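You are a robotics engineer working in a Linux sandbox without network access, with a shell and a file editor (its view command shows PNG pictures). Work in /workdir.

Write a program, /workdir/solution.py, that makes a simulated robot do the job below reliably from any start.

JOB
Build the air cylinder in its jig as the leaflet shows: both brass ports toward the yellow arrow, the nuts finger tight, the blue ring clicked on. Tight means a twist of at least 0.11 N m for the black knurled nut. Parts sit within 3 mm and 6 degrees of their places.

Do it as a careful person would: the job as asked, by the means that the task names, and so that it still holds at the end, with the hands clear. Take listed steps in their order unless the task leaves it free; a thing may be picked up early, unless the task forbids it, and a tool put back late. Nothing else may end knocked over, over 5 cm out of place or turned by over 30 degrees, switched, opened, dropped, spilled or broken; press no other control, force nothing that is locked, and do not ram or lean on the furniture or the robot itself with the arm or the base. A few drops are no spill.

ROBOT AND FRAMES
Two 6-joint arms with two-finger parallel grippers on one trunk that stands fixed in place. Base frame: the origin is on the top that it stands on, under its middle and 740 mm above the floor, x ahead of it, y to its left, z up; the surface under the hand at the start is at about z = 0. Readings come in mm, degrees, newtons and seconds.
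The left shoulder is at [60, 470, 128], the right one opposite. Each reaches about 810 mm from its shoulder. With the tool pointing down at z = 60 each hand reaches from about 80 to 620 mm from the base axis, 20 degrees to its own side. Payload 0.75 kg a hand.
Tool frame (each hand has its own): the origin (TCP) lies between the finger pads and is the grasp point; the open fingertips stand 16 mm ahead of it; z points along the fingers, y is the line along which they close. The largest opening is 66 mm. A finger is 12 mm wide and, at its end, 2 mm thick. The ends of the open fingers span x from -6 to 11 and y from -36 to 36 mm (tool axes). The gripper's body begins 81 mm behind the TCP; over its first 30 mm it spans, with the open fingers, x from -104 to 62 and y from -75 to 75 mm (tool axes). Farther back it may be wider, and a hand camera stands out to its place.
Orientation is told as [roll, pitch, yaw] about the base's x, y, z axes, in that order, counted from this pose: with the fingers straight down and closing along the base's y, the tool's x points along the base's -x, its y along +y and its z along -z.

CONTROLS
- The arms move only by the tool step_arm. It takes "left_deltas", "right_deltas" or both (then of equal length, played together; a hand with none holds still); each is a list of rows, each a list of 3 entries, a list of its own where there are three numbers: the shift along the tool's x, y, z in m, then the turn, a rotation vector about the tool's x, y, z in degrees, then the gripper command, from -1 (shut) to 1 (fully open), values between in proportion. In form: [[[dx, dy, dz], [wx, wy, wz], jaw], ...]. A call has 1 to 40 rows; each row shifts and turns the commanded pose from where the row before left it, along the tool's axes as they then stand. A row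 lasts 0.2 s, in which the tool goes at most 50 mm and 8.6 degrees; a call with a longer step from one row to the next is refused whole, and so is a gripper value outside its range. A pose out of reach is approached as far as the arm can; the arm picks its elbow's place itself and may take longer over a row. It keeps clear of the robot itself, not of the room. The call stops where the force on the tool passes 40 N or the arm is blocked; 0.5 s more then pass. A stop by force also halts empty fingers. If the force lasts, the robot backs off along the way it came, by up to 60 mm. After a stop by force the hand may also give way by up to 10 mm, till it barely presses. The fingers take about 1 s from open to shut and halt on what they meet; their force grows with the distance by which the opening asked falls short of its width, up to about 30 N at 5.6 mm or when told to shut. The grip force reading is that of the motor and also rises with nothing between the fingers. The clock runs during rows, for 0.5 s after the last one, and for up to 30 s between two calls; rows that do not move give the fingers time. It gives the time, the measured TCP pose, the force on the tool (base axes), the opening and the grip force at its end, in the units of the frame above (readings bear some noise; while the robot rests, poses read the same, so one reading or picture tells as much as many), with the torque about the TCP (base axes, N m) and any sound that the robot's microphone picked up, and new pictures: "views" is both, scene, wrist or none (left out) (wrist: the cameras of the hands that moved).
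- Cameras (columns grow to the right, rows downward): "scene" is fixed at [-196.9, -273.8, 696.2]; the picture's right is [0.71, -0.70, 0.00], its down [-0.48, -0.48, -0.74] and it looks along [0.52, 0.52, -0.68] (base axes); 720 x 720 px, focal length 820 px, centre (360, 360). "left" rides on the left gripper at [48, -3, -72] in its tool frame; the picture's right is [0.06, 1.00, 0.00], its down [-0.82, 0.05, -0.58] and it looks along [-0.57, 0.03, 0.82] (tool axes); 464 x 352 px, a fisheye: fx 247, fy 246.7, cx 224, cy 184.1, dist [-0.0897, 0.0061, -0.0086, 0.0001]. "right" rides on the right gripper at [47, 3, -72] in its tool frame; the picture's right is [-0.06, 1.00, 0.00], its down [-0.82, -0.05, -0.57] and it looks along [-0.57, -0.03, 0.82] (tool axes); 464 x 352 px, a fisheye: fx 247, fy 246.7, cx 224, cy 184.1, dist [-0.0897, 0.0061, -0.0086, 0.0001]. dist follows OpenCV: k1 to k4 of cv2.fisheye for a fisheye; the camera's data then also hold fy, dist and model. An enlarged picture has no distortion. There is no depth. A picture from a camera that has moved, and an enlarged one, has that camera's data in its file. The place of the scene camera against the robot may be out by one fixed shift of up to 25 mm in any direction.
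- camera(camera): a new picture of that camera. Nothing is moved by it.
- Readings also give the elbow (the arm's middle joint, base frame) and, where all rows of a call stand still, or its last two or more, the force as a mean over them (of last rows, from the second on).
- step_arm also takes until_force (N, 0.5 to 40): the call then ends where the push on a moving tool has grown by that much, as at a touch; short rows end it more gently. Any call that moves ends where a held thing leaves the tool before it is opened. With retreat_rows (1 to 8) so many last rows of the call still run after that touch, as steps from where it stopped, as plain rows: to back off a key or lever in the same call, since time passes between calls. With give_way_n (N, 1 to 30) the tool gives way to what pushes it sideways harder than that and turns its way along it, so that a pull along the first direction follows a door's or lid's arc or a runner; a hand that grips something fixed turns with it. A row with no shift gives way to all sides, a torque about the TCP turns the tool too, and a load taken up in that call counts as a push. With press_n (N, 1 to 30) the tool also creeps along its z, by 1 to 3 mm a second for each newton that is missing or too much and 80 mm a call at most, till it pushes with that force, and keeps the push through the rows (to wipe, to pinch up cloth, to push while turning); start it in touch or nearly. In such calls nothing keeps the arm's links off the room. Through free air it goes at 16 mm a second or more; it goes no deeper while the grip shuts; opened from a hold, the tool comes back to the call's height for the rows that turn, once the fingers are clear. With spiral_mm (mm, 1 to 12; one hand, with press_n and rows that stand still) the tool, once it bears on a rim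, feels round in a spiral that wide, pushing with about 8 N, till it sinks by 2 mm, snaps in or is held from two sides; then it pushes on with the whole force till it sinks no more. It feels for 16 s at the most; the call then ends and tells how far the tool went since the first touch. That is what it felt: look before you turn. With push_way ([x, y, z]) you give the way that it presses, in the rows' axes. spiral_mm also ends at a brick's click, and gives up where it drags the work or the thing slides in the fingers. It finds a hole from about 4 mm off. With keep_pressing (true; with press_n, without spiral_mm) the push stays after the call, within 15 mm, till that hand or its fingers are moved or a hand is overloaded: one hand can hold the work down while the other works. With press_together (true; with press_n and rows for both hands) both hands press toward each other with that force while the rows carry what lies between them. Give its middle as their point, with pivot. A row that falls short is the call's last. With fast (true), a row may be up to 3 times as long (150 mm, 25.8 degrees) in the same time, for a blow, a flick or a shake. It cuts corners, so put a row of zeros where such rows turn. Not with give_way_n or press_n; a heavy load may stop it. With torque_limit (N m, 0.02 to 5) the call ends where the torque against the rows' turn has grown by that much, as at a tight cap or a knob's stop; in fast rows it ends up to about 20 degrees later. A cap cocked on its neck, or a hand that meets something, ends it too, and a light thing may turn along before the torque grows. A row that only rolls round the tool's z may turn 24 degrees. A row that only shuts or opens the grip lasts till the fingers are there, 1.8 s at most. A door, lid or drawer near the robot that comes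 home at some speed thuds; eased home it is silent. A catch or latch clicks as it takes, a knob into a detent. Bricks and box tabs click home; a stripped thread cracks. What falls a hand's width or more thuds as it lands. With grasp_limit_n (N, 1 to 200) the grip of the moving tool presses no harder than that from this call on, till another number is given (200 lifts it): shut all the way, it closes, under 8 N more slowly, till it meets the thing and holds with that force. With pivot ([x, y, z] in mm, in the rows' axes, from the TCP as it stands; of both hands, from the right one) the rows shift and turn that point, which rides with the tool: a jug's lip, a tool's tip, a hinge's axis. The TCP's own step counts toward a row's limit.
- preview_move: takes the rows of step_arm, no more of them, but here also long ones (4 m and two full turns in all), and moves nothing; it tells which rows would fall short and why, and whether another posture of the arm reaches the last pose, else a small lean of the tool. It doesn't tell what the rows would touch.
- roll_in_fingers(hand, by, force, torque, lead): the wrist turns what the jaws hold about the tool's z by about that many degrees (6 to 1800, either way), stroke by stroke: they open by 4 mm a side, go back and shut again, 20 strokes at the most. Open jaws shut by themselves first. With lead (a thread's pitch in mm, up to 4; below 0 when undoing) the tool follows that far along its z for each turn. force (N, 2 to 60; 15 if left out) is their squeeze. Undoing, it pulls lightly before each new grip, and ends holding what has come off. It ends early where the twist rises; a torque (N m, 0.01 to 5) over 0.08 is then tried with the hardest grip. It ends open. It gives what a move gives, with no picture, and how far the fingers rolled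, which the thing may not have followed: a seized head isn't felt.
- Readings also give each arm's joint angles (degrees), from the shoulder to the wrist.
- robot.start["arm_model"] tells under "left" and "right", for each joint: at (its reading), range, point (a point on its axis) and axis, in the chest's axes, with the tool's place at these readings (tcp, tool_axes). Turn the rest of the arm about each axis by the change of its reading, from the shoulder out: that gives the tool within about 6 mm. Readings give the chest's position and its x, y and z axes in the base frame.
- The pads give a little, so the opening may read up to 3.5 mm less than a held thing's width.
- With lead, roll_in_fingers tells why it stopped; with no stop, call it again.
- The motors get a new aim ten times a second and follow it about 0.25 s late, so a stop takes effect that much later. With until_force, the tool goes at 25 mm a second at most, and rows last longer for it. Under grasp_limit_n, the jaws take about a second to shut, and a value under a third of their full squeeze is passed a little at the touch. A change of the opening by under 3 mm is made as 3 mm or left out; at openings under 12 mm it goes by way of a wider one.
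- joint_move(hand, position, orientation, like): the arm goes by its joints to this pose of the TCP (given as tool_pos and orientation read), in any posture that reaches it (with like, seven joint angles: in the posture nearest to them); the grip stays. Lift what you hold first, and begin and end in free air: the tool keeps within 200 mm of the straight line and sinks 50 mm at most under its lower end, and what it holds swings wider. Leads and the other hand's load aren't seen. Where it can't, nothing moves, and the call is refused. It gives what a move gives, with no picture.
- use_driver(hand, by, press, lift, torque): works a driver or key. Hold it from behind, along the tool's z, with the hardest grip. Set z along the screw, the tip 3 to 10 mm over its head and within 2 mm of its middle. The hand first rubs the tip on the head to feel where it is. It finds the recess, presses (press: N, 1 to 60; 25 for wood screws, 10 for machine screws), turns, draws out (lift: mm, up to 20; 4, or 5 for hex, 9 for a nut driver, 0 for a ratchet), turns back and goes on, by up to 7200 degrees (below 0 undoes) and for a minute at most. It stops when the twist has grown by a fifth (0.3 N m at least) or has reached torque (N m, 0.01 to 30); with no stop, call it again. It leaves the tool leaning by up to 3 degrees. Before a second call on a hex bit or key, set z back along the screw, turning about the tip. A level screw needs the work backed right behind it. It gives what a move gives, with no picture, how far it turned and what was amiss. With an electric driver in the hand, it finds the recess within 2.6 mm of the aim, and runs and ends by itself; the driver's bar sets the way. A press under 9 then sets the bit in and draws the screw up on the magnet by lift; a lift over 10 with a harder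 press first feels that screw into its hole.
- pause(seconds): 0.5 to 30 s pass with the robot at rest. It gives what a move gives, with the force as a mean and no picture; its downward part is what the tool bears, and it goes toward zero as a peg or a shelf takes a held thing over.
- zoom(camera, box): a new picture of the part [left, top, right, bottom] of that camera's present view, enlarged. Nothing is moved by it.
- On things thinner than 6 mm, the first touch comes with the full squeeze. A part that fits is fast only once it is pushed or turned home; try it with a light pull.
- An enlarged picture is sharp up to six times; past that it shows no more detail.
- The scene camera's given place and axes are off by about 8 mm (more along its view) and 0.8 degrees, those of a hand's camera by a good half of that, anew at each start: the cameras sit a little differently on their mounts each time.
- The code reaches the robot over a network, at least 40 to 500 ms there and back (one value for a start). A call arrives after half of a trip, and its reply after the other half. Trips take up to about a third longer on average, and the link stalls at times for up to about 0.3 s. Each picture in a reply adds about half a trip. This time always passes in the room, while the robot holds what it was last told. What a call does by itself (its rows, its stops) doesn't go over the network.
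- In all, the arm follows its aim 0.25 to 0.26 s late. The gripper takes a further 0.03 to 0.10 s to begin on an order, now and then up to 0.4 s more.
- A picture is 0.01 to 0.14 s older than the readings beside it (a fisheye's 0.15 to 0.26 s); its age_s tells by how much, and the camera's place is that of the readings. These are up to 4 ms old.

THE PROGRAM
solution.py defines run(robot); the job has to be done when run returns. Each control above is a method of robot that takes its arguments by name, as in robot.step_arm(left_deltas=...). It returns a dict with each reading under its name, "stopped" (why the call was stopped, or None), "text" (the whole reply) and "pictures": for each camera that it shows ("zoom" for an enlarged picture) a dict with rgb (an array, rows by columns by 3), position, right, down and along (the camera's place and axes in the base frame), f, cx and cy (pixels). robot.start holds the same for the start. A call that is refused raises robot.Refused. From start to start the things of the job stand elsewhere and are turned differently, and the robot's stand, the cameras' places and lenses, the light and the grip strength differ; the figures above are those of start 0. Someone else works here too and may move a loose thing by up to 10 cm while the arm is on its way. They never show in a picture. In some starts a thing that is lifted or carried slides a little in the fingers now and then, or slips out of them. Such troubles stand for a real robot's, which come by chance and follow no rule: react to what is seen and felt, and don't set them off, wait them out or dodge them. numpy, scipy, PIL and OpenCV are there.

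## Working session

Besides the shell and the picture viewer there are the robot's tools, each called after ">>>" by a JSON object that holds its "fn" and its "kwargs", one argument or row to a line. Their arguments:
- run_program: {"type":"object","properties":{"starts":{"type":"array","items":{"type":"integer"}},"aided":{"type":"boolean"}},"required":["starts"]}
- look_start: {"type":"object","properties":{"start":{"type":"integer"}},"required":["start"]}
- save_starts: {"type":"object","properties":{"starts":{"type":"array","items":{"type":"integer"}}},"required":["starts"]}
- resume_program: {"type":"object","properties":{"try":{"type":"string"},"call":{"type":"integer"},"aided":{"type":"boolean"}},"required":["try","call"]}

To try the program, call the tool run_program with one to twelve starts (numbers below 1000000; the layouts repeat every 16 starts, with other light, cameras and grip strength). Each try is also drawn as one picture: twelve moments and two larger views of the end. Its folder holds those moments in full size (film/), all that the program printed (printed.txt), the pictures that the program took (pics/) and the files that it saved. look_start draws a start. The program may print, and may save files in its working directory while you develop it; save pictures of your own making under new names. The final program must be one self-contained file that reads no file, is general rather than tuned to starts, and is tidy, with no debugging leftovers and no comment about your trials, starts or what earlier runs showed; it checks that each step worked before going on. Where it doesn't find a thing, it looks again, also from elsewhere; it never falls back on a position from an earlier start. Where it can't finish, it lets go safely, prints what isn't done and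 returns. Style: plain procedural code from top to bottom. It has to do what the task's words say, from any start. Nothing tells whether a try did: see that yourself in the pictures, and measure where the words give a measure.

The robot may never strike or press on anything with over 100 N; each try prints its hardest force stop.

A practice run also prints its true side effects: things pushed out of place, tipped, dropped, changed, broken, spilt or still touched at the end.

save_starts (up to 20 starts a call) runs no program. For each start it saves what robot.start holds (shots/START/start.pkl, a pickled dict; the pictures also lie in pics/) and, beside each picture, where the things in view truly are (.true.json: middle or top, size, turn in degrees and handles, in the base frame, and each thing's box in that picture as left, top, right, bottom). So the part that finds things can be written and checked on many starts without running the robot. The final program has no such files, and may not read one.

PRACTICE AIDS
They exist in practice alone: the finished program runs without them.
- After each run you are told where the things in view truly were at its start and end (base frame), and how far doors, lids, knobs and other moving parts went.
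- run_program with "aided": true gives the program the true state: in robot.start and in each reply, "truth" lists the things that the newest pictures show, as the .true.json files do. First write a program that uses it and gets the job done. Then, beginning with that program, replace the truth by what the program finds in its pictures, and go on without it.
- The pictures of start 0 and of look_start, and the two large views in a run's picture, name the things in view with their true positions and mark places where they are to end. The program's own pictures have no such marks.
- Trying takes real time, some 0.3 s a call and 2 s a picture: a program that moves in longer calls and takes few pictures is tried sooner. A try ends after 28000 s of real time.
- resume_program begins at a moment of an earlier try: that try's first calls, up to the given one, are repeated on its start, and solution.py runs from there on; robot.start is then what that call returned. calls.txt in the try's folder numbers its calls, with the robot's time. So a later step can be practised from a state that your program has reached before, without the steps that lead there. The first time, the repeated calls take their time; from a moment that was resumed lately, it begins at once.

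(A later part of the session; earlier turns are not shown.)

View /workdir/dev/out/scenes0.png

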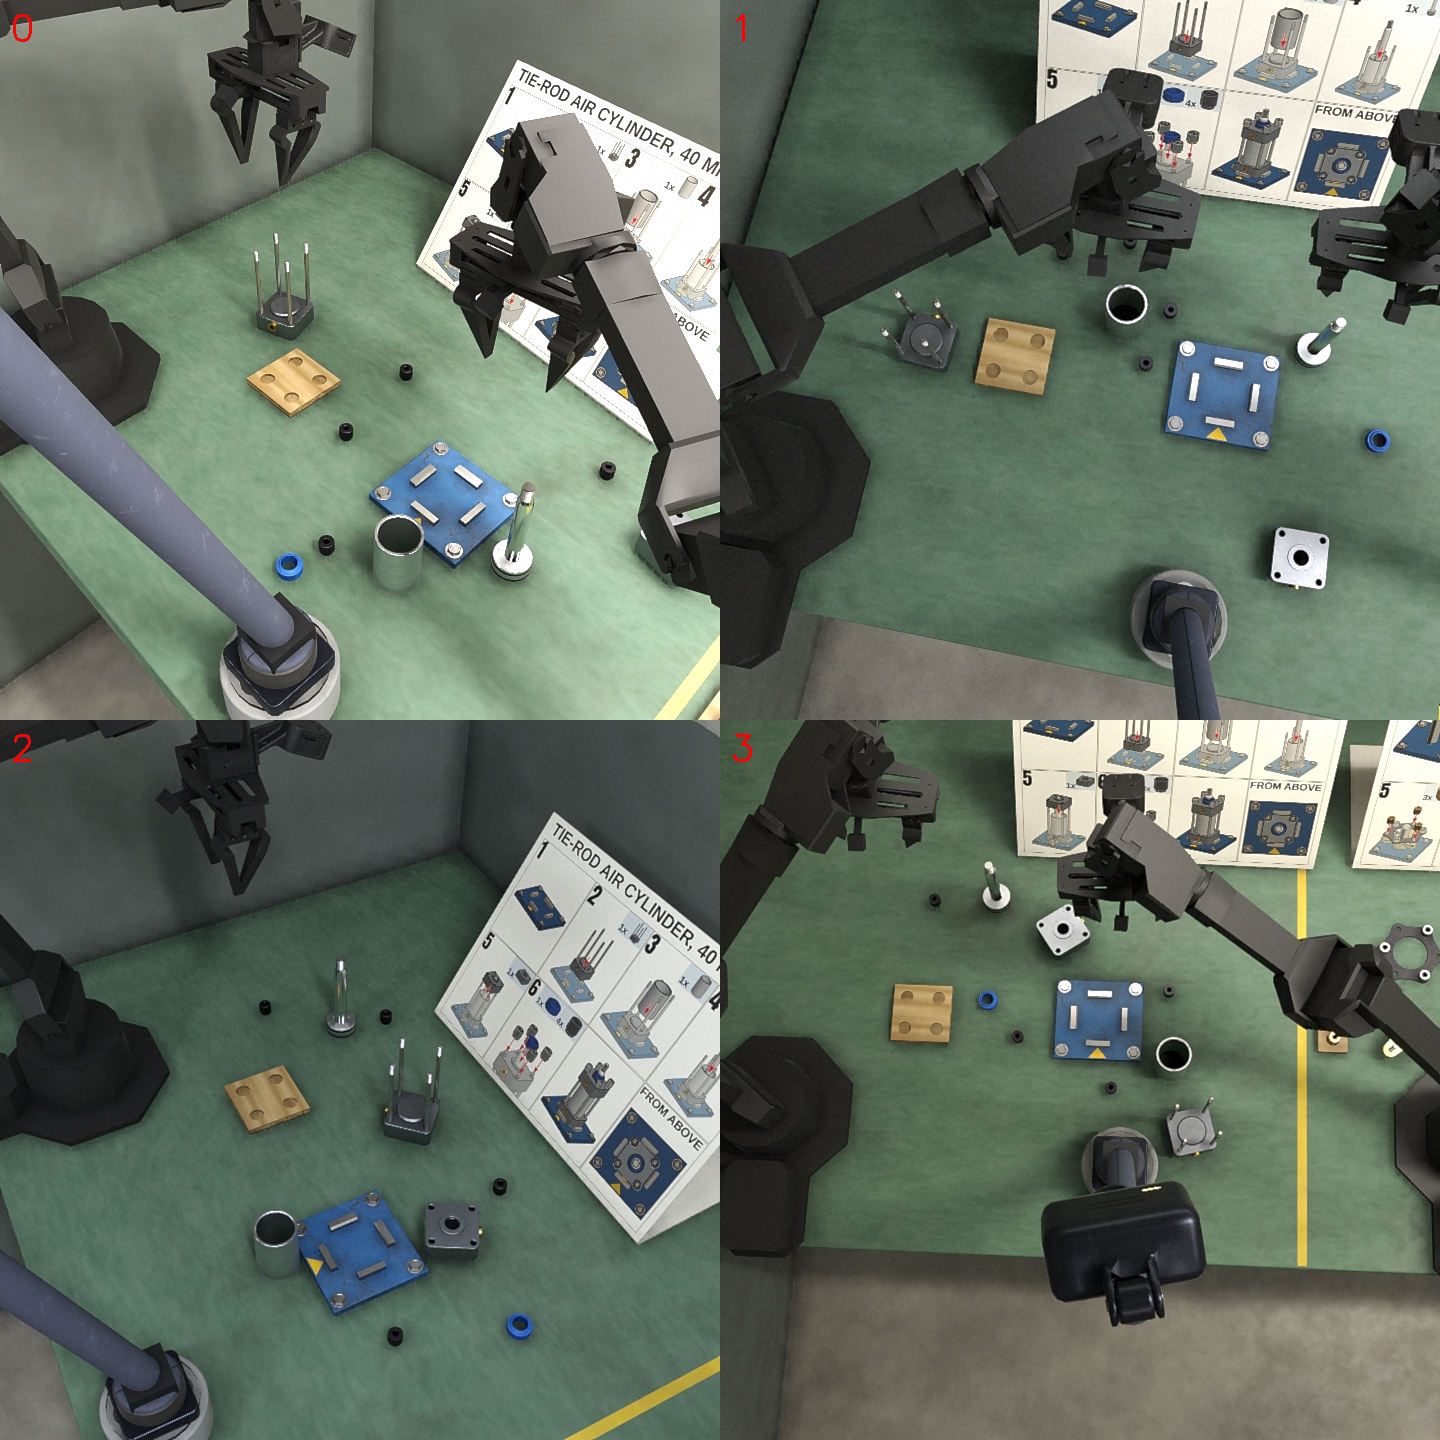

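View /workdir/dev/out/scenes1.png

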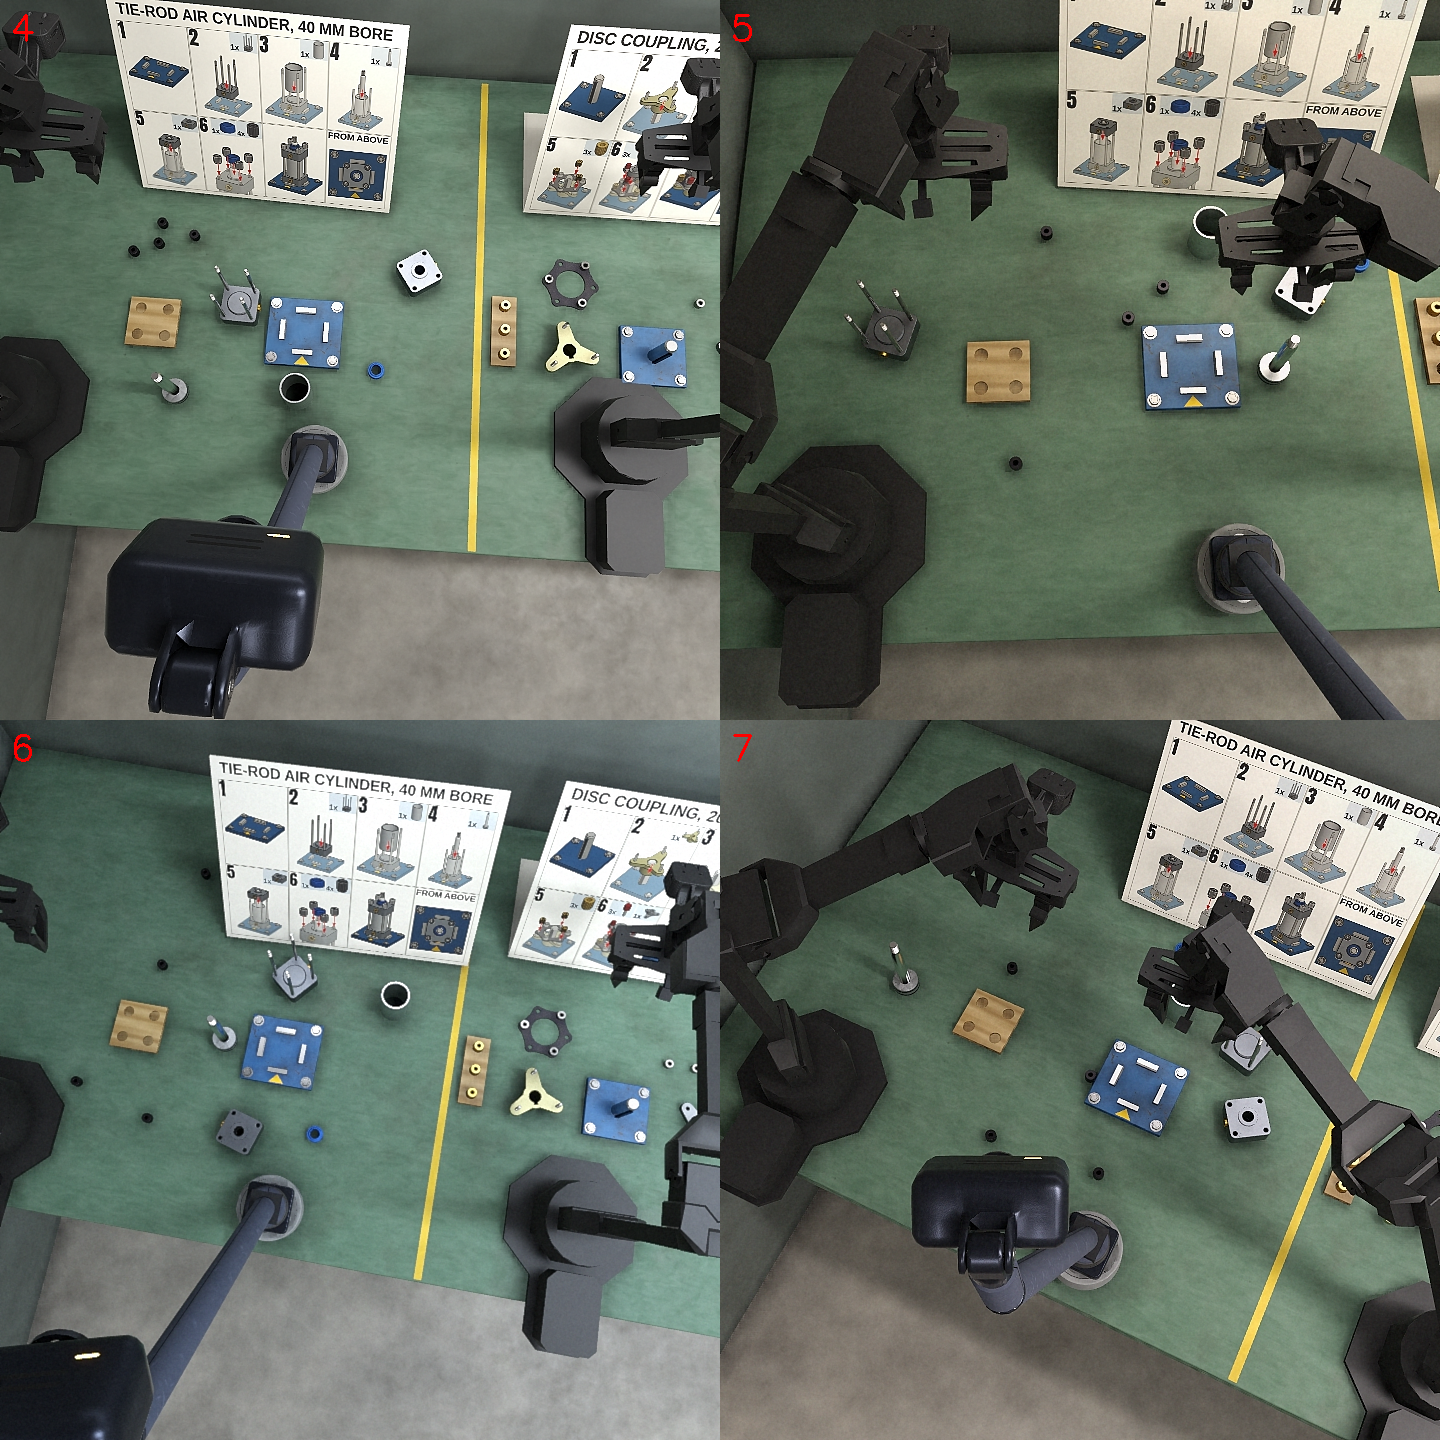

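View /workdir/dev/out/scenes2.png

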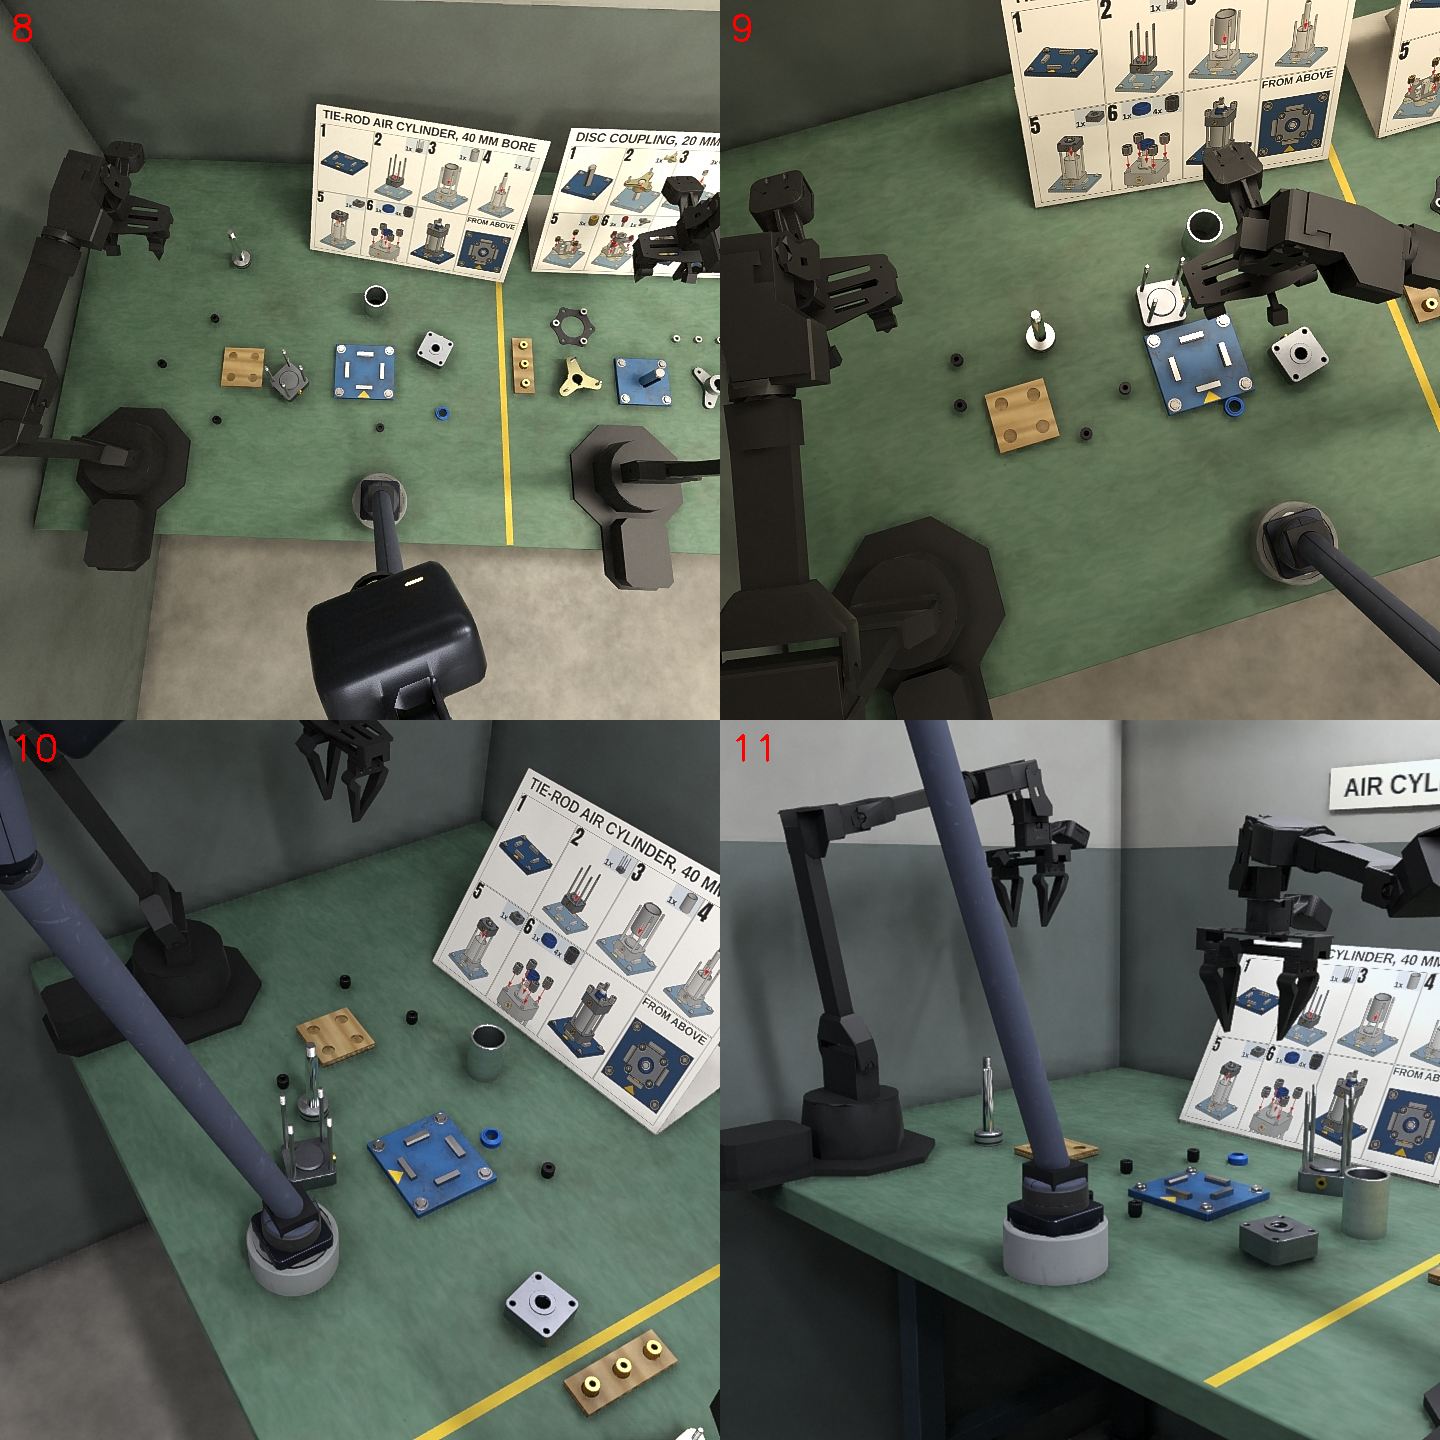

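View /workdir/dev/out/scenes3.png

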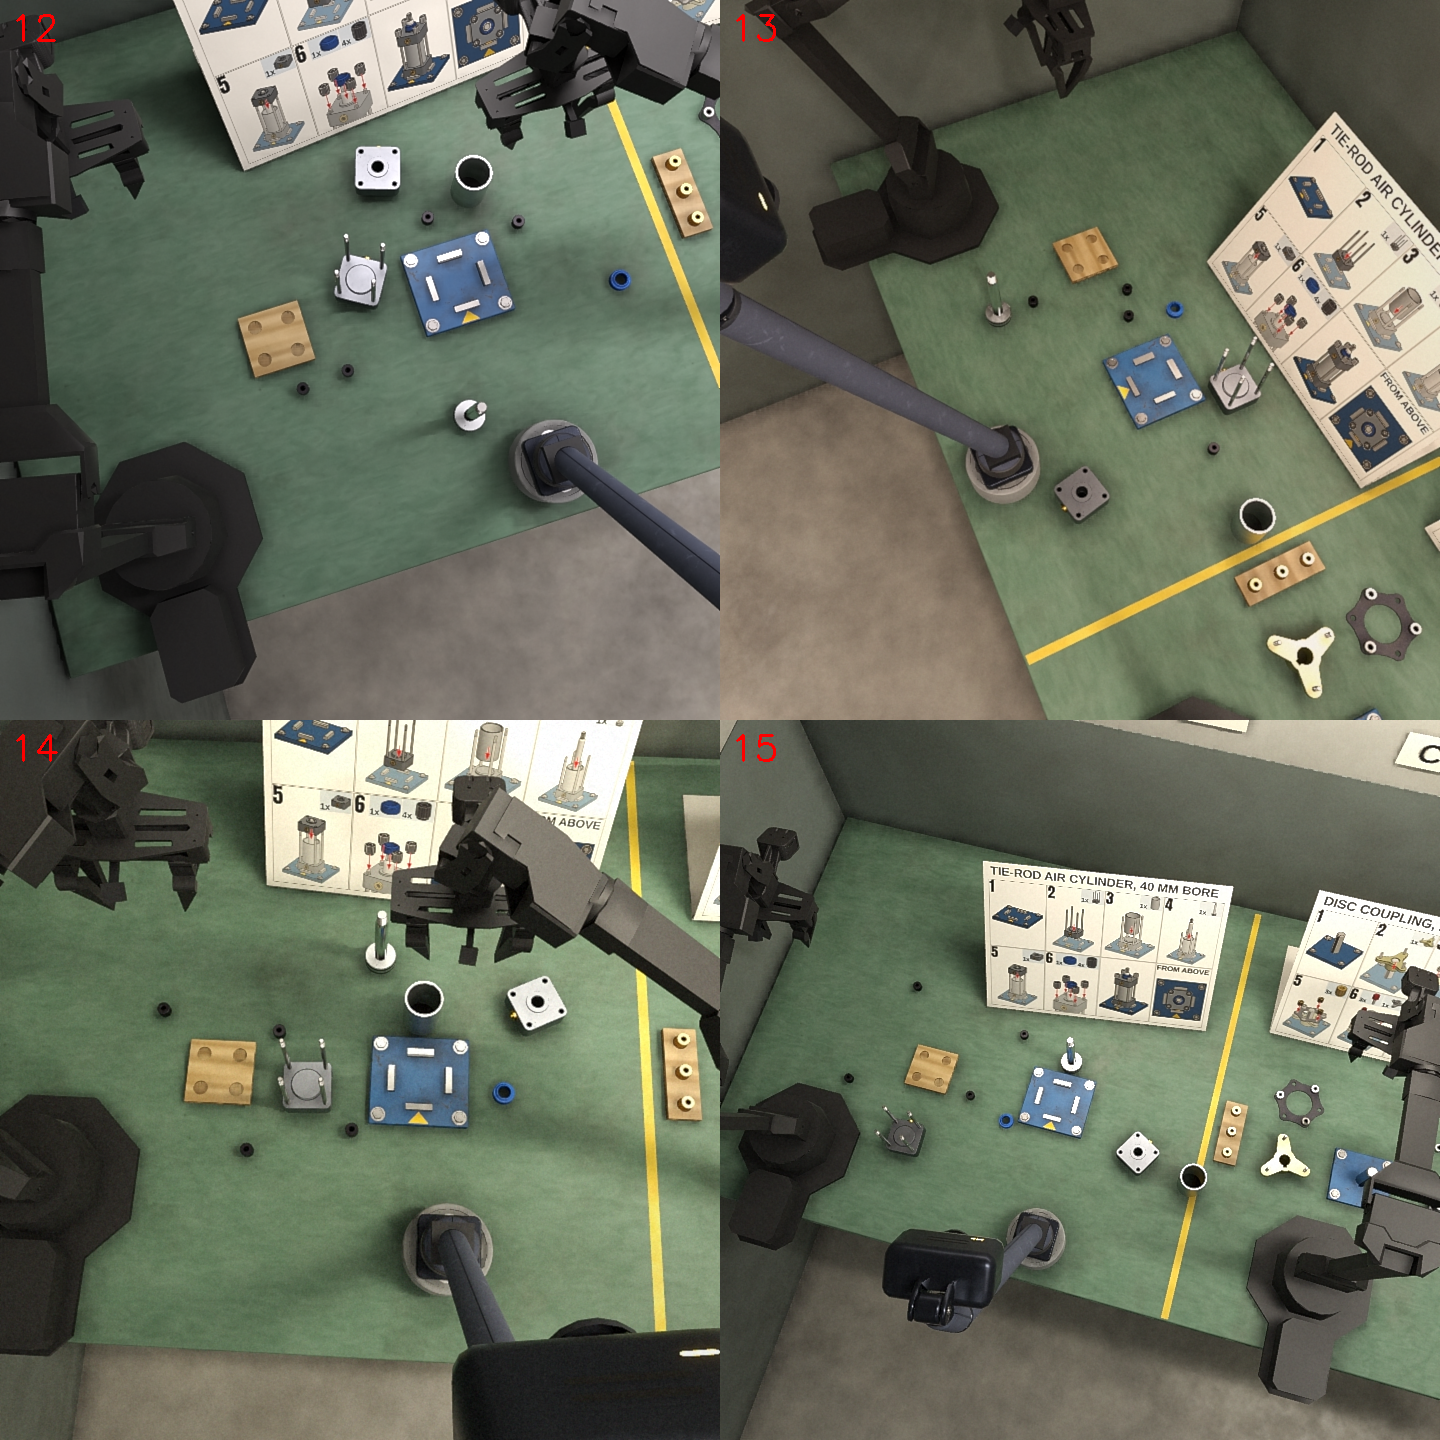

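```bash
cd /workdir; python3 -c "
import json
for i in range(16):
    T={}
    for c in ['scene','left','right']:
        for t in json.load(open(f'shots/{i}/pics/000_{c}.true.json'))['things']:
            T[(t['name'],tuple(t['centre']))]=t
    short={'tie-rod end cap':'E','cylinder barrel':'B','piston':'P','front cap':'F','black knurled nut':'n','blue wiper ring':'R','leaflet':'L'}
    print(i,' '.join(f\"{short[t['name']]}({t['centre'][0]:.0f},{t['centre'][1]:.0f}\"+(f\",{t['yaw']:.0f}\" if short[t['name']] in 'EFL' else '')+')' for t in T.values() if t['name'] in short), [(t['centre'][:2]) for t in T.values() if t['name']=='nut block' and t['size'][0]==80])
    names=set(t['name'] for t in T.values())
print(names)
"
```

```text
0 E(321,376,-72) B(154,11) P(241,-60) F(366,-167,-13) n(240,175) n(406,-61) n(361,196) n(122,78) R(81,86) L(606,124,-98) [[253.0, 280.0]]
1 E(251,333,86) B(322,112) P(323,-109) F(84,-119,-89) n(340,61) n(390,200) n(271,79) n(418,123) R(231,-195) L(594,49,-88) [[253.0, 230.0]]
2 E(394,220,-134) B(173,113) P(392,404) F(354,53,61) n(315,479) n(240,-26) n(452,390) n(436,85) R(360,-72) L(587,-475,-90) [[253.0, 330.0]]
3 E(50,-95,-76) B(146,-66) P(374,186) F(325,88,35) n(248,-60) n(108,15) n(368,274) n(174,145) R(226,190) L(536,-51,-91) [[203.0, 280.0]]
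4 E(239,139,-2) B(101,36) P(92,228) F(314,-144,33) n(338,288) n(374,287) n(356,231) n(321,328) R(148,-84) L(537,-525,-90) []
5 E(305,418,-106) B(426,3) P(245,-69) F(347,-116,-36) n(319,112) n(445,216) n(133,258) n(362,64) R(391,-199) L(594,-19,-96) [[253.0, 280.0]]
6 E(382,37,50) B(364,-134) P(256,133) F(108,74,164) n(104,227) n(143,356) n(366,267) n(546,233) R(127,-45) L(587,-525,-90) [[253.0, 280.0]]
7 E(375,-86,74) B(396,26) P(255,423) F(269,-126,-148) n(108,30) n(92,192) n(237,104) n(347,288) R(491,64) L(632,-20,-89) [[253.0, 280.0]]
8 E(223,182,-42) B(394,17) P(492,306) F(302,-106,64) n(254,443) n(140,1) n(143,320) n(355,348) R(173,-121) L(587,-525,-90) []
9 E(343,59,-5) B(415,-19) P(347,227) F(224,-91,104) n(248,140) n(349,343) n(205,206) n(289,354) R(184,9) L(601,-37,-97) [[253.0, 280.0]]
10 E(71,99,75) B(349,134) P(117,178) F(196,-192,106) n(103,237) n(313,258) n(267,369) n(317,-46) R(288,30) L(537,-525,-90) [[203.0, 280.0]]
11 E(390,-46,-67) B(293,-156) P(223,388) F(176,-132,76) n(261,159) n(155,42) n(142,106) n(361,134) R(396,89) L(591,68,-92) [[253.0, 280.0]]
12 E(291,154,58) B(368,-19) P(84,77) F(427,88,72) n(346,45) n(305,-66) n(180,266) n(185,205) R(192,-166) L(602,57,-84) [[253.0, 280.0]]
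13 E(353,-28,-180) B(272,-213) P(84,233) F(80,-83,-78) n(266,147) n(281,-97) n(142,232) n(286,191) R(339,129) L(587,-525,-90) []
14 E(186,172,-178) B(288,35) P(365,90) F(304,-104,-154) n(137,114) n(281,358) n(106,238) n(258,211) R(193,-68) L(545,28,-95) [[203.0, 280.0]]
15 E(115,281,92) B(168,-235) P(333,30) F(195,-133,60) n(407,361) n(363,131) n(222,193) n(195,423) R(193,116) L(587,-525,-90) []
{'piston', 'studded hub', 'nut block', 'tie-rod end cap', 'bushed flex ring', 'leaflet', 'front cap', 'black knurled nut', 'cylinder barrel', 'brass knurled nut', 'blue wiper ring'}
```

```bash
cd /workdir; cat > solution.py <<'EOF'
import pickle, numpy as np
def run(robot):
    print([a for a in dir(robot) if not a.startswith('_')])
    print({k:v for k,v in robot.start.items() if k in('truth',)})
    for box in ([105,0,265,120],[255,20,415,140],[125,110,275,210],[265,120,400,220],[200,255,280,335],[260,290,350,380],[380,235,460,315],[140,355,210,425],[260,350,400,420],[120,205,210,265]):
        r=robot.zoom(camera='scene',box=box)
        p=r['pictures']['zoom']
        print({k:(v if k!='rgb' else v.shape) for k,v in p.items()}, r['text'], list(r.keys()))
    r=robot.zoom(camera='left',box=[100,0,350,200])
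    p=r['pictures']['zoom']
    print({k:(v if k!='rgb' else v.shape) for k,v in p.items()}, r['text'])
    r=robot.camera(camera='left')
    print(r['text'], list(r.keys()))
    r=robot.pause(seconds=1)
    print(r)
EOF
```

```text
(no output)
```

>>> {"fn": "run_program", "kwargs": {
  "starts": [4],
  "aided": true
}}

```text
start 4: the program ran to its end; ended at 5 s after 13 calls; force stops 0; side effects: none; picture: runs/002_start4/film.png
truly, at the start (base frame, mm): tie-rod end cap middle [239.0, 139.0, 60.0], turned -2.0 degrees; cylinder barrel middle [101.0, 36.0, 32.0], turned 33.0 degrees; piston middle [92.0, 228.0, 62.0], turned -56.0 degrees; front cap middle [314.0, -144.0, 16.0], turned 33.0 degrees; black knurled nut middle [338.0, 288.0, 8.0], turned -171.0 degrees; black knurled nut middle [374.0, 287.0, 8.0], turned -6.0 degrees; black knurled nut middle [356.0, 231.0, 8.0], turned -52.0 degrees; black knurled nut middle [321.0, 328.0, 8.0], turned 63.0 degrees; blue wiper ring middle [148.0, -84.0, 5.0], turned -143.0 degrees; leaflet middle [537.0, -525.0, 133.0], turned -90.0 degrees; bushed flex ring middle [318.0, -395.0, 7.0], turned -65.0 degrees; studded hub middle [207.0, -383.0, 25.0], turned -76.0 degrees; brass knurled nut middle [268.0, -285.0, 14.0], turned 90.0 degrees; brass knurled nut middle [228.0, -285.0, 14.0], turned 90.0 degrees; nut block middle [228.0, -285.0, 5.0], turned -90.0 degrees; brass knurled nut middle [188.0, -285.0, 14.0], turned 90.0 degrees
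truly, at the end (base frame, mm): tie-rod end cap middle [239.0, 139.0, 60.0], turned -2.0 degrees; cylinder barrel middle [101.0, 36.0, 32.0], turned 33.0 degrees; piston middle [92.0, 228.0, 62.0], turned -56.0 degrees; front cap middle [314.0, -144.0, 16.0], turned 33.0 degrees; black knurled nut middle [338.0, 288.0, 8.0], turned -171.0 degrees; black knurled nut middle [374.0, 287.0, 8.0], turned -6.0 degrees; black knurled nut middle [356.0, 231.0, 8.0], turned -52.0 degrees; black knurled nut middle [321.0, 328.0, 8.0], turned 63.0 degrees; blue wiper ring middle [148.0, -84.0, 5.0], turned -143.0 degrees; leaflet middle [537.0, -525.0, 133.0], turned -90.0 degrees; bushed flex ring middle [318.0, -395.0, 7.0], turned -65.0 degrees; studded hub middle [207.0, -383.0, 25.0], turned -76.0 degrees; brass knurled nut middle [268.0, -285.0, 14.0], turned 90.0 degrees; brass knurled nut middle [228.0, -285.0, 14.0], turned 90.0 degrees; nut block middle [228.0, -285.0, 5.0], turned -90.0 degrees; brass knurled nut middle [188.0, -285.0, 14.0], turned 90.0 degrees
, 'right_grasp_force': 0.0, 'right_joint angles': [0.1, -3.7, 0.0, 99.3, 0.0, 85.6, 0.2], 'right_elbow': [99.9, -469.9, 431.2], 'chest position': [0.1, 0.1, 127.9], 'chest axes': [[1.0, 0.0, 0.0], [0.0, 1.0, 0.0], [0.0, 0.0, 1.0]], 'truth': [{'name': 'tie-rod end cap', 'centre': [239.0, 139.0, 60.0], 'size': [58.0, 61.0, 120.0], 'yaw': -2.0, 'tilt': 0, 'foot_top_z': [0.0, 120.0]}, {'name': 'cylinder barrel', 'centre': [101.0, 36.0, 32.0], 'size': [46.0, 46.0, 64.0], 'yaw': 33.0, 'tilt': 0, 'foot_top_z': [0.0, 64.0]}, {'name': 'piston', 'centre': [92.0, 228.0, 62.0], 'size': [39.0, 39.0, 123.0], 'yaw': -56.0, 'tilt': 0, 'foot_top_z': [0.0, 123.0]}, {'name': 'front cap', 'centre': [314.0, -144.0, 16.0], 'size':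 [58.0, 61.0, 32.0], 'yaw': 33.0, 'tilt': 0, 'foot_top_z': [0.0, 32.0]}, {'name': 'black knurled nut', 'centre': [338.0, 288.0, 8.0], 'size': [16.0, 16.0, 16.0], 'yaw': -171.0, 'tilt': 0, 'foot_top_z': [0.0, 16.0]}, {'name': 'black knurled nut', 'centre': [374.0, 287.0, 8.0], 'size': [16.0, 16.0, 16.0], 'yaw': -6.0, 'tilt': 0, 'foot_top_z': [0.0, 16.0]}, {'name': 'black knurled nut', 'centre': [356.0, 231.0, 8.0], 'size': [16.0, 16.0, 16.0], 'yaw': -52.0, 'tilt': 0, 'foot_top_z': [0.0, 16.0]}, {'name': 'black knurled nut', 'centre': [321.0, 328.0, 8.0], 'size': [16.0, 16.0, 16.0], 'yaw': 63.0, 'tilt': 0, 'foot_top_z': [0.0, 16.0]}, {'name': 'blue wiper ring', 'centre': [148.0, -84.0, 5.0], 'size': [26.0, 26.0, 10.0], 'yaw': -143.0, 'tilt': 0, 'foot_top_z': [0.0, 10.0]}, {'name': 'leaflet', 'centre': [537.0, -525.0, 133.0], 'size': [420.0, 193.0, 265.0], 'yaw': -90.0, 'tilt': 0, 'foot_top_z': [0.0, 265.0]}, {'name': 'bushed flex ring', 'centre': [318.0, -395.0, 7.0], 'size': [84.0, 94.0, 13.0], 'yaw': -65.0, 'tilt': 0, 'foot_top_z': [0.0, 13.0]}, {'name': 'studded hub', 'centre': [207.0, -383.0, 25.0], 'size': [86.0, 77.0, 49.0], 'yaw': -76.0, 'tilt': 0, 'foot_top_z': [0.0, 49.0]}, {'name': 'brass knurled nut', 'centre': [268.0, -285.0, 14.0], 'size': [16.0, 16.0, 16.0], 'yaw': 90.0, 'tilt': 0, 'foot_top_z': [6.0, 22.0]}, {'name': 'brass knurled nut', 'centre': [228.0, -285.0, 14.0], 'size': [16.0, 16.0, 16.0], 'yaw': 90.0, 'tilt': 0, 'foot_top_z': [6.0, 22.0]}, {'name': 'nut block', 'centre': [228.0, -285.0, 5.0], 'size': [40.0, 116.0, 10.0], 'yaw': -90.0, 'tilt': 0, 'foot_top_z': [0.0, 10.0]}, {'name': 'brass knurled nut', 'centre': [188.0, -285.0, 14.0], 'size': [16.0, 16.0, 16.0], 'yaw': 90.0, 'tilt': 0, 'foot_top_z': [6.0, 22.0]}], 'pictures': {}}
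```

```bash
cd /workdir; ls -R runs/002_start4 | head -80; cut -c1-600 runs/002_start4/printed.txt; cat runs/002_start4/calls.txt
```

```text
runs/002_start4:
calls.txt
film
film.png
pics
printed.txt
solution.py

runs/002_start4/film:
00_0s.png
01_0s.png
02_0s.png
03_0s.png
04_0s.png
05_0s.png
06_5s.png
07_5s.png
08_5s.png
09_5s.png
10_5s.png
11_5s.png

runs/002_start4/pics:
000_left.json
000_left.png
000_right.json
000_right.png
000_scene.json
000_scene.png
001_zoom.json
001_zoom.png
002_zoom.json
002_zoom.png
003_zoom.json
003_zoom.png
004_zoom.json
004_zoom.png
005_zoom.json
005_zoom.png
006_zoom.json
006_zoom.png
007_zoom.json
007_zoom.png
008_zoom.json
008_zoom.png
009_zoom.json
009_zoom.png
010_zoom.json
010_zoom.png
011_zoom.json
011_zoom.png
012_left.json
012_left.png
['Refused', 'start']
{'truth': [{'name': 'tie-rod end cap', 'centre': [239.0, 139.0, 60.0], 'size': [58.0, 61.0, 120.0], 'yaw': -2.0, 'tilt': 0, 'foot_top_z': [0.0, 120.0]}, {'name': 'cylinder barrel', 'centre': [101.0, 36.0, 32.0], 'size': [46.0, 46.0, 64.0], 'yaw': 33.0, 'tilt': 0, 'foot_top_z': [0.0, 64.0]}, {'name': 'piston', 'centre': [92.0, 228.0, 62.0], 'size': [39.0, 39.0, 123.0], 'yaw': -56.0, 'tilt': 0, 'foot_top_z': [0.0, 123.0]}, {'name': 'front cap', 'centre': [314.0, -144.0, 16.0], 'size': [58.0, 61.0, 32.0], 'yaw': 33.0, 'tilt': 0, 'foot_top_z': [0.0, 32.0]}, {'name': 'black knurled nut', 'centre': 
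{'position': array([ -68.1,  -77.2, 1051.8]), 'right': array([ 0.0532, -0.9986,  0.    ]), 'down': array([-0.9708, -0.0517, -0.2344]), 'along': array([ 0.234 ,  0.0125, -0.9722]), 'f': 2991.8, 'cx': 1147.5, 'cy': 1620.0, 'age_s': 0.102, 'rgb': (720, 720, 3)} 4.50 times; it has an f, cx and cy of its own ['stopped', 'text', '4.50 times; it has an f, cx and cy of its own', 'truth', 'pictures']
{'position': array([ -68.1,  -77.2, 1051.8]), 'right': array([ 0.0532, -0.9986,  0.    ]), 'down': array([-0.9708, -0.0517, -0.2344]), 'along': array([ 0.234 ,  0.0125, -0.9722]), 'f': 2991.8, 'cx': 472.5, 'cy': 1620.0, 'age_s': 0.095, 'rgb': (720, 720, 3)} 4.50 times; it has an f, cx and cy of its own ['stopped', 'text', '4.50 times; it has an f, cx and cy of its own', 'truth', 'pictures']
{'position': array([ -68.1,  -77.2, 1051.8]), 'right': array([ 0.0532, -0.9986,  0.    ]), 'down': array([-0.9708, -0.0517, -0.2344]), 'along': array([ 0.234 ,  0.0125, -0.9722]), 'f': 3191.3, 'cx': 1128.0, 'cy': 1320.0, 'age_s': 0.089, 'rgb': (720, 720, 3)} 4.80 times; it has an f, cx and cy of its own ['stopped', 'text', '4.80 times; it has an f, cx and cy of its own', 'truth', 'pictures']
{'position': array([ -68.1,  -77.2, 1051.8]), 'right': array([ 0.0532, -0.9986,  0.    ]), 'down': array([-0.9708, -0.0517, -0.2344]), 'along': array([ 0.234 ,  0.0125, -0.9722]), 'f': 3545.8, 'cx': 506.7, 'cy': 1373.3, 'age_s': 0.092, 'rgb': (720, 720, 3)} 5.33 times; it has an f, cx and cy of its own ['stopped', 'text', '5.33 times; it has an f, cx and cy of its own', 'truth', 'pictures']
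{'position': array([ -68.1,  -77.2, 1051.8]), 'right': array([ 0.0532, -0.9986,  0.    ]), 'down': array([-0.9708, -0.0517, -0.2344]), 'along': array([ 0.234 ,  0.0125, -0.9722]), 'f': 5983.6, 'cx': 1440.0, 'cy': 945.0, 'age_s': 0.085, 'rgb': (720, 720, 3)} 9.00 times; it has an f, cx and cy of its own ['stopped', 'text', '9.00 times; it has an f, cx and cy of its own', 'truth', 'pictures']
{'position': array([ -68.1,  -77.2, 1051.8]), 'right': array([ 0.0532, -0.9986,  0.    ]), 'down': array([-0.9708, -0.0517, -0.2344]), 'along': array([ 0.234 ,  0.0125, -0.9722]), 'f': 5318.8, 'cx': 800.0, 'cy': 560.0, 'age_s': 0.078, 'rgb': (720, 720, 3)} 8.00 times; it has an f, cx and cy of its own ['stopped', 'text', '8.00 times; it has an f, cx and cy of its own', 'truth', 'pictures']
{'position': array([ -68.1,  -77.2, 1051.8]), 'right': array([ 0.0532, -0.9986,  0.    ]), 'down': array([-0.9708, -0.0517, -0.2344]), 'along': array([ 0.234 ,  0.0125, -0.9722]), 'f': 5983.6, 'cx': -180.0, 'cy': 1125.0, 'age_s': 0.061, 'rgb': (720, 720, 3)} 9.00 times; it has an f, cx and cy of its own ['stopped', 'text', '9.00 times; it has an f, cx and cy of its own', 'truth', 'pictures']
{'position': array([ -68.1,  -77.2, 1051.8]), 'right': array([ 0.0532, -0.9986,  0.    ]), 'down': array([-0.9708, -0.0517, -0.2344]), 'along': array([ 0.234 ,  0.0125, -0.9722]), 'f': 6838.4, 'cx': 2262.9, 'cy': 51.4, 'age_s': 0.055, 'rgb': (720, 720, 3)} 10.29 times; it has an f, cx and cy of its own ['stopped', 'text', '10.29 times; it has an f, cx and cy of its own', 'truth', 'pictures']
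{'position': array([ -68.1,  -77.2, 1051.8]), 'right': array([ 0.0532, -0.9986,  0.    ]), 'down': array([-0.9708, -0.0517, -0.2344]), 'along': array([ 0.234 ,  0.0125, -0.9722]), 'f': 3419.2, 'cx': 514.3, 'cy': 231.4, 'age_s': 0.085, 'rgb': (720, 720, 3)} 5.14 times; it has an f, cx and cy of its own ['stopped', 'text', '5.14 times; it has an f, cx and cy of its own', 'truth', 'pictures']
{'position': array([ -68.1,  -77.2, 1051.8]), 'right': array([ 0.0532, -0.9986,  0.    ]), 'down': array([-0.9708, -0.0517, -0.2344]), 'along': array([ 0.234 ,  0.0125, -0.9722]), 'f': 5318.8, 'cx': 1920.0, 'cy': 1360.0, 'age_s': 0.068, 'rgb': (720, 720, 3)} 8.00 times; it has an f, cx and cy of its own ['stopped', 'text', '8.00 times; it has an f, cx and cy of its own', 'truth', 'pictures']
{'position': array([242. , 298.2, 405.6]), 'right': array([-0.0591,  0.9982,  0.0138]), 'down': array([0.8266, 0.0411, 0.5613]), 'along': array([ 0.5597,  0.0446, -0.8275]), 'f': 270.5, 'cx': 228.9, 'cy': 393.7, 'age_s': 0.194, 'rgb': (464, 464, 3)} 1.10 times; it has an f, cx and cy of its own
taken ['stopped', 'text', 'taken', 'truth', 'pictures']
{'stopped': None, 'text': 'time: 4.7\nleft_tool_pos: [289.7, 302.8, 334.2]\nleft_orientation: [0.7, 1.0, -0.1]\nleft_contact_force: [-1.2, 2.5, -1.4]\nleft_mean force: [-1.23, 0.9, -1.34]\nleft_torque: [0.01, -0.07, 0.03]\nleft_finger_gap: 66.0\nleft_grasp_force: 0.0\nleft_joint angles: [36.0, -10.2, 0.0, 80.8, 0.0, 110.7, 35.9]\nleft_elbow: [63.9, 466.9, 434.1]\nright_tool_pos: [394.9, -469.5, 202.0]\nright_orientation: [-0.1, 1.1, -0.1]\nright_contact_force: [-0.8, -0.9, -0.9]\nright_mean force: [-1.05, -0.13, -0.23]\nright_torque: [-0.05, -0.06, 0.03]\nright_finger_gap: 66.0\nright_grasp_fo
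1 0.1 s zoom
2 0.4 s zoom
3 0.7 s zoom
4 0.9 s zoom
5 1.2 s zoom
6 1.4 s zoom
7 1.7 s zoom
8 2.0 s zoom
9 2.2 s zoom
10 2.4 s zoom
11 2.7 s zoom
12 3.0 s camera
13 4.7 s pause
```

```bash
cd /workdir; cat > dev/mont.py <<'EOF'
import sys, cv2, numpy as np, os
def mont(files,out,cols=3,size=500):
    ims=[]
    for f in files:
        im=cv2.imread(f) if isinstance(f,str) else f
        s=size/max(im.shape[:2])
        im=cv2.resize(im,None,fx=s,fy=s,interpolation=cv2.INTER_AREA if s<1 else cv2.INTER_CUBIC)
        if isinstance(f,str): cv2.putText(im,os.path.basename(f)[:-4],(4,14),0,0.45,(0,0,255),1)
        ims.append(im)
    H=max(i.shape[0] for i in ims); W=max(i.shape[1] for i in ims)
    rows=(len(ims)+cols-1)//cols
    c=np.zeros((rows*H,cols*W,3),np.uint8)
    for k,im in enumerate(ims):
        c[k//cols*H:k//cols*H+im.shape[0],k%cols*W:k%cols*W+im.shape[1]]=im
    cv2.imwrite(out,c)
if __name__=='__main__':
    mont(sys.argv[4:],sys.argv[1],int(sys.argv[2]),int(sys.argv[3]))
EOF
P=runs/002_start4/pics; python3 dev/mont.py dev/out/a.png 2 720 $P/001_zoom.png $P/002_zoom.png $P/003_zoom.png $P/004_zoom.png;  python3 dev/mont.py dev/out/b.png 3 500 $P/00[5-9]_zoom.png $P/01[01]_zoom.png $P/012_left.png $P/000_right.png
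```

```text
(no output)
```

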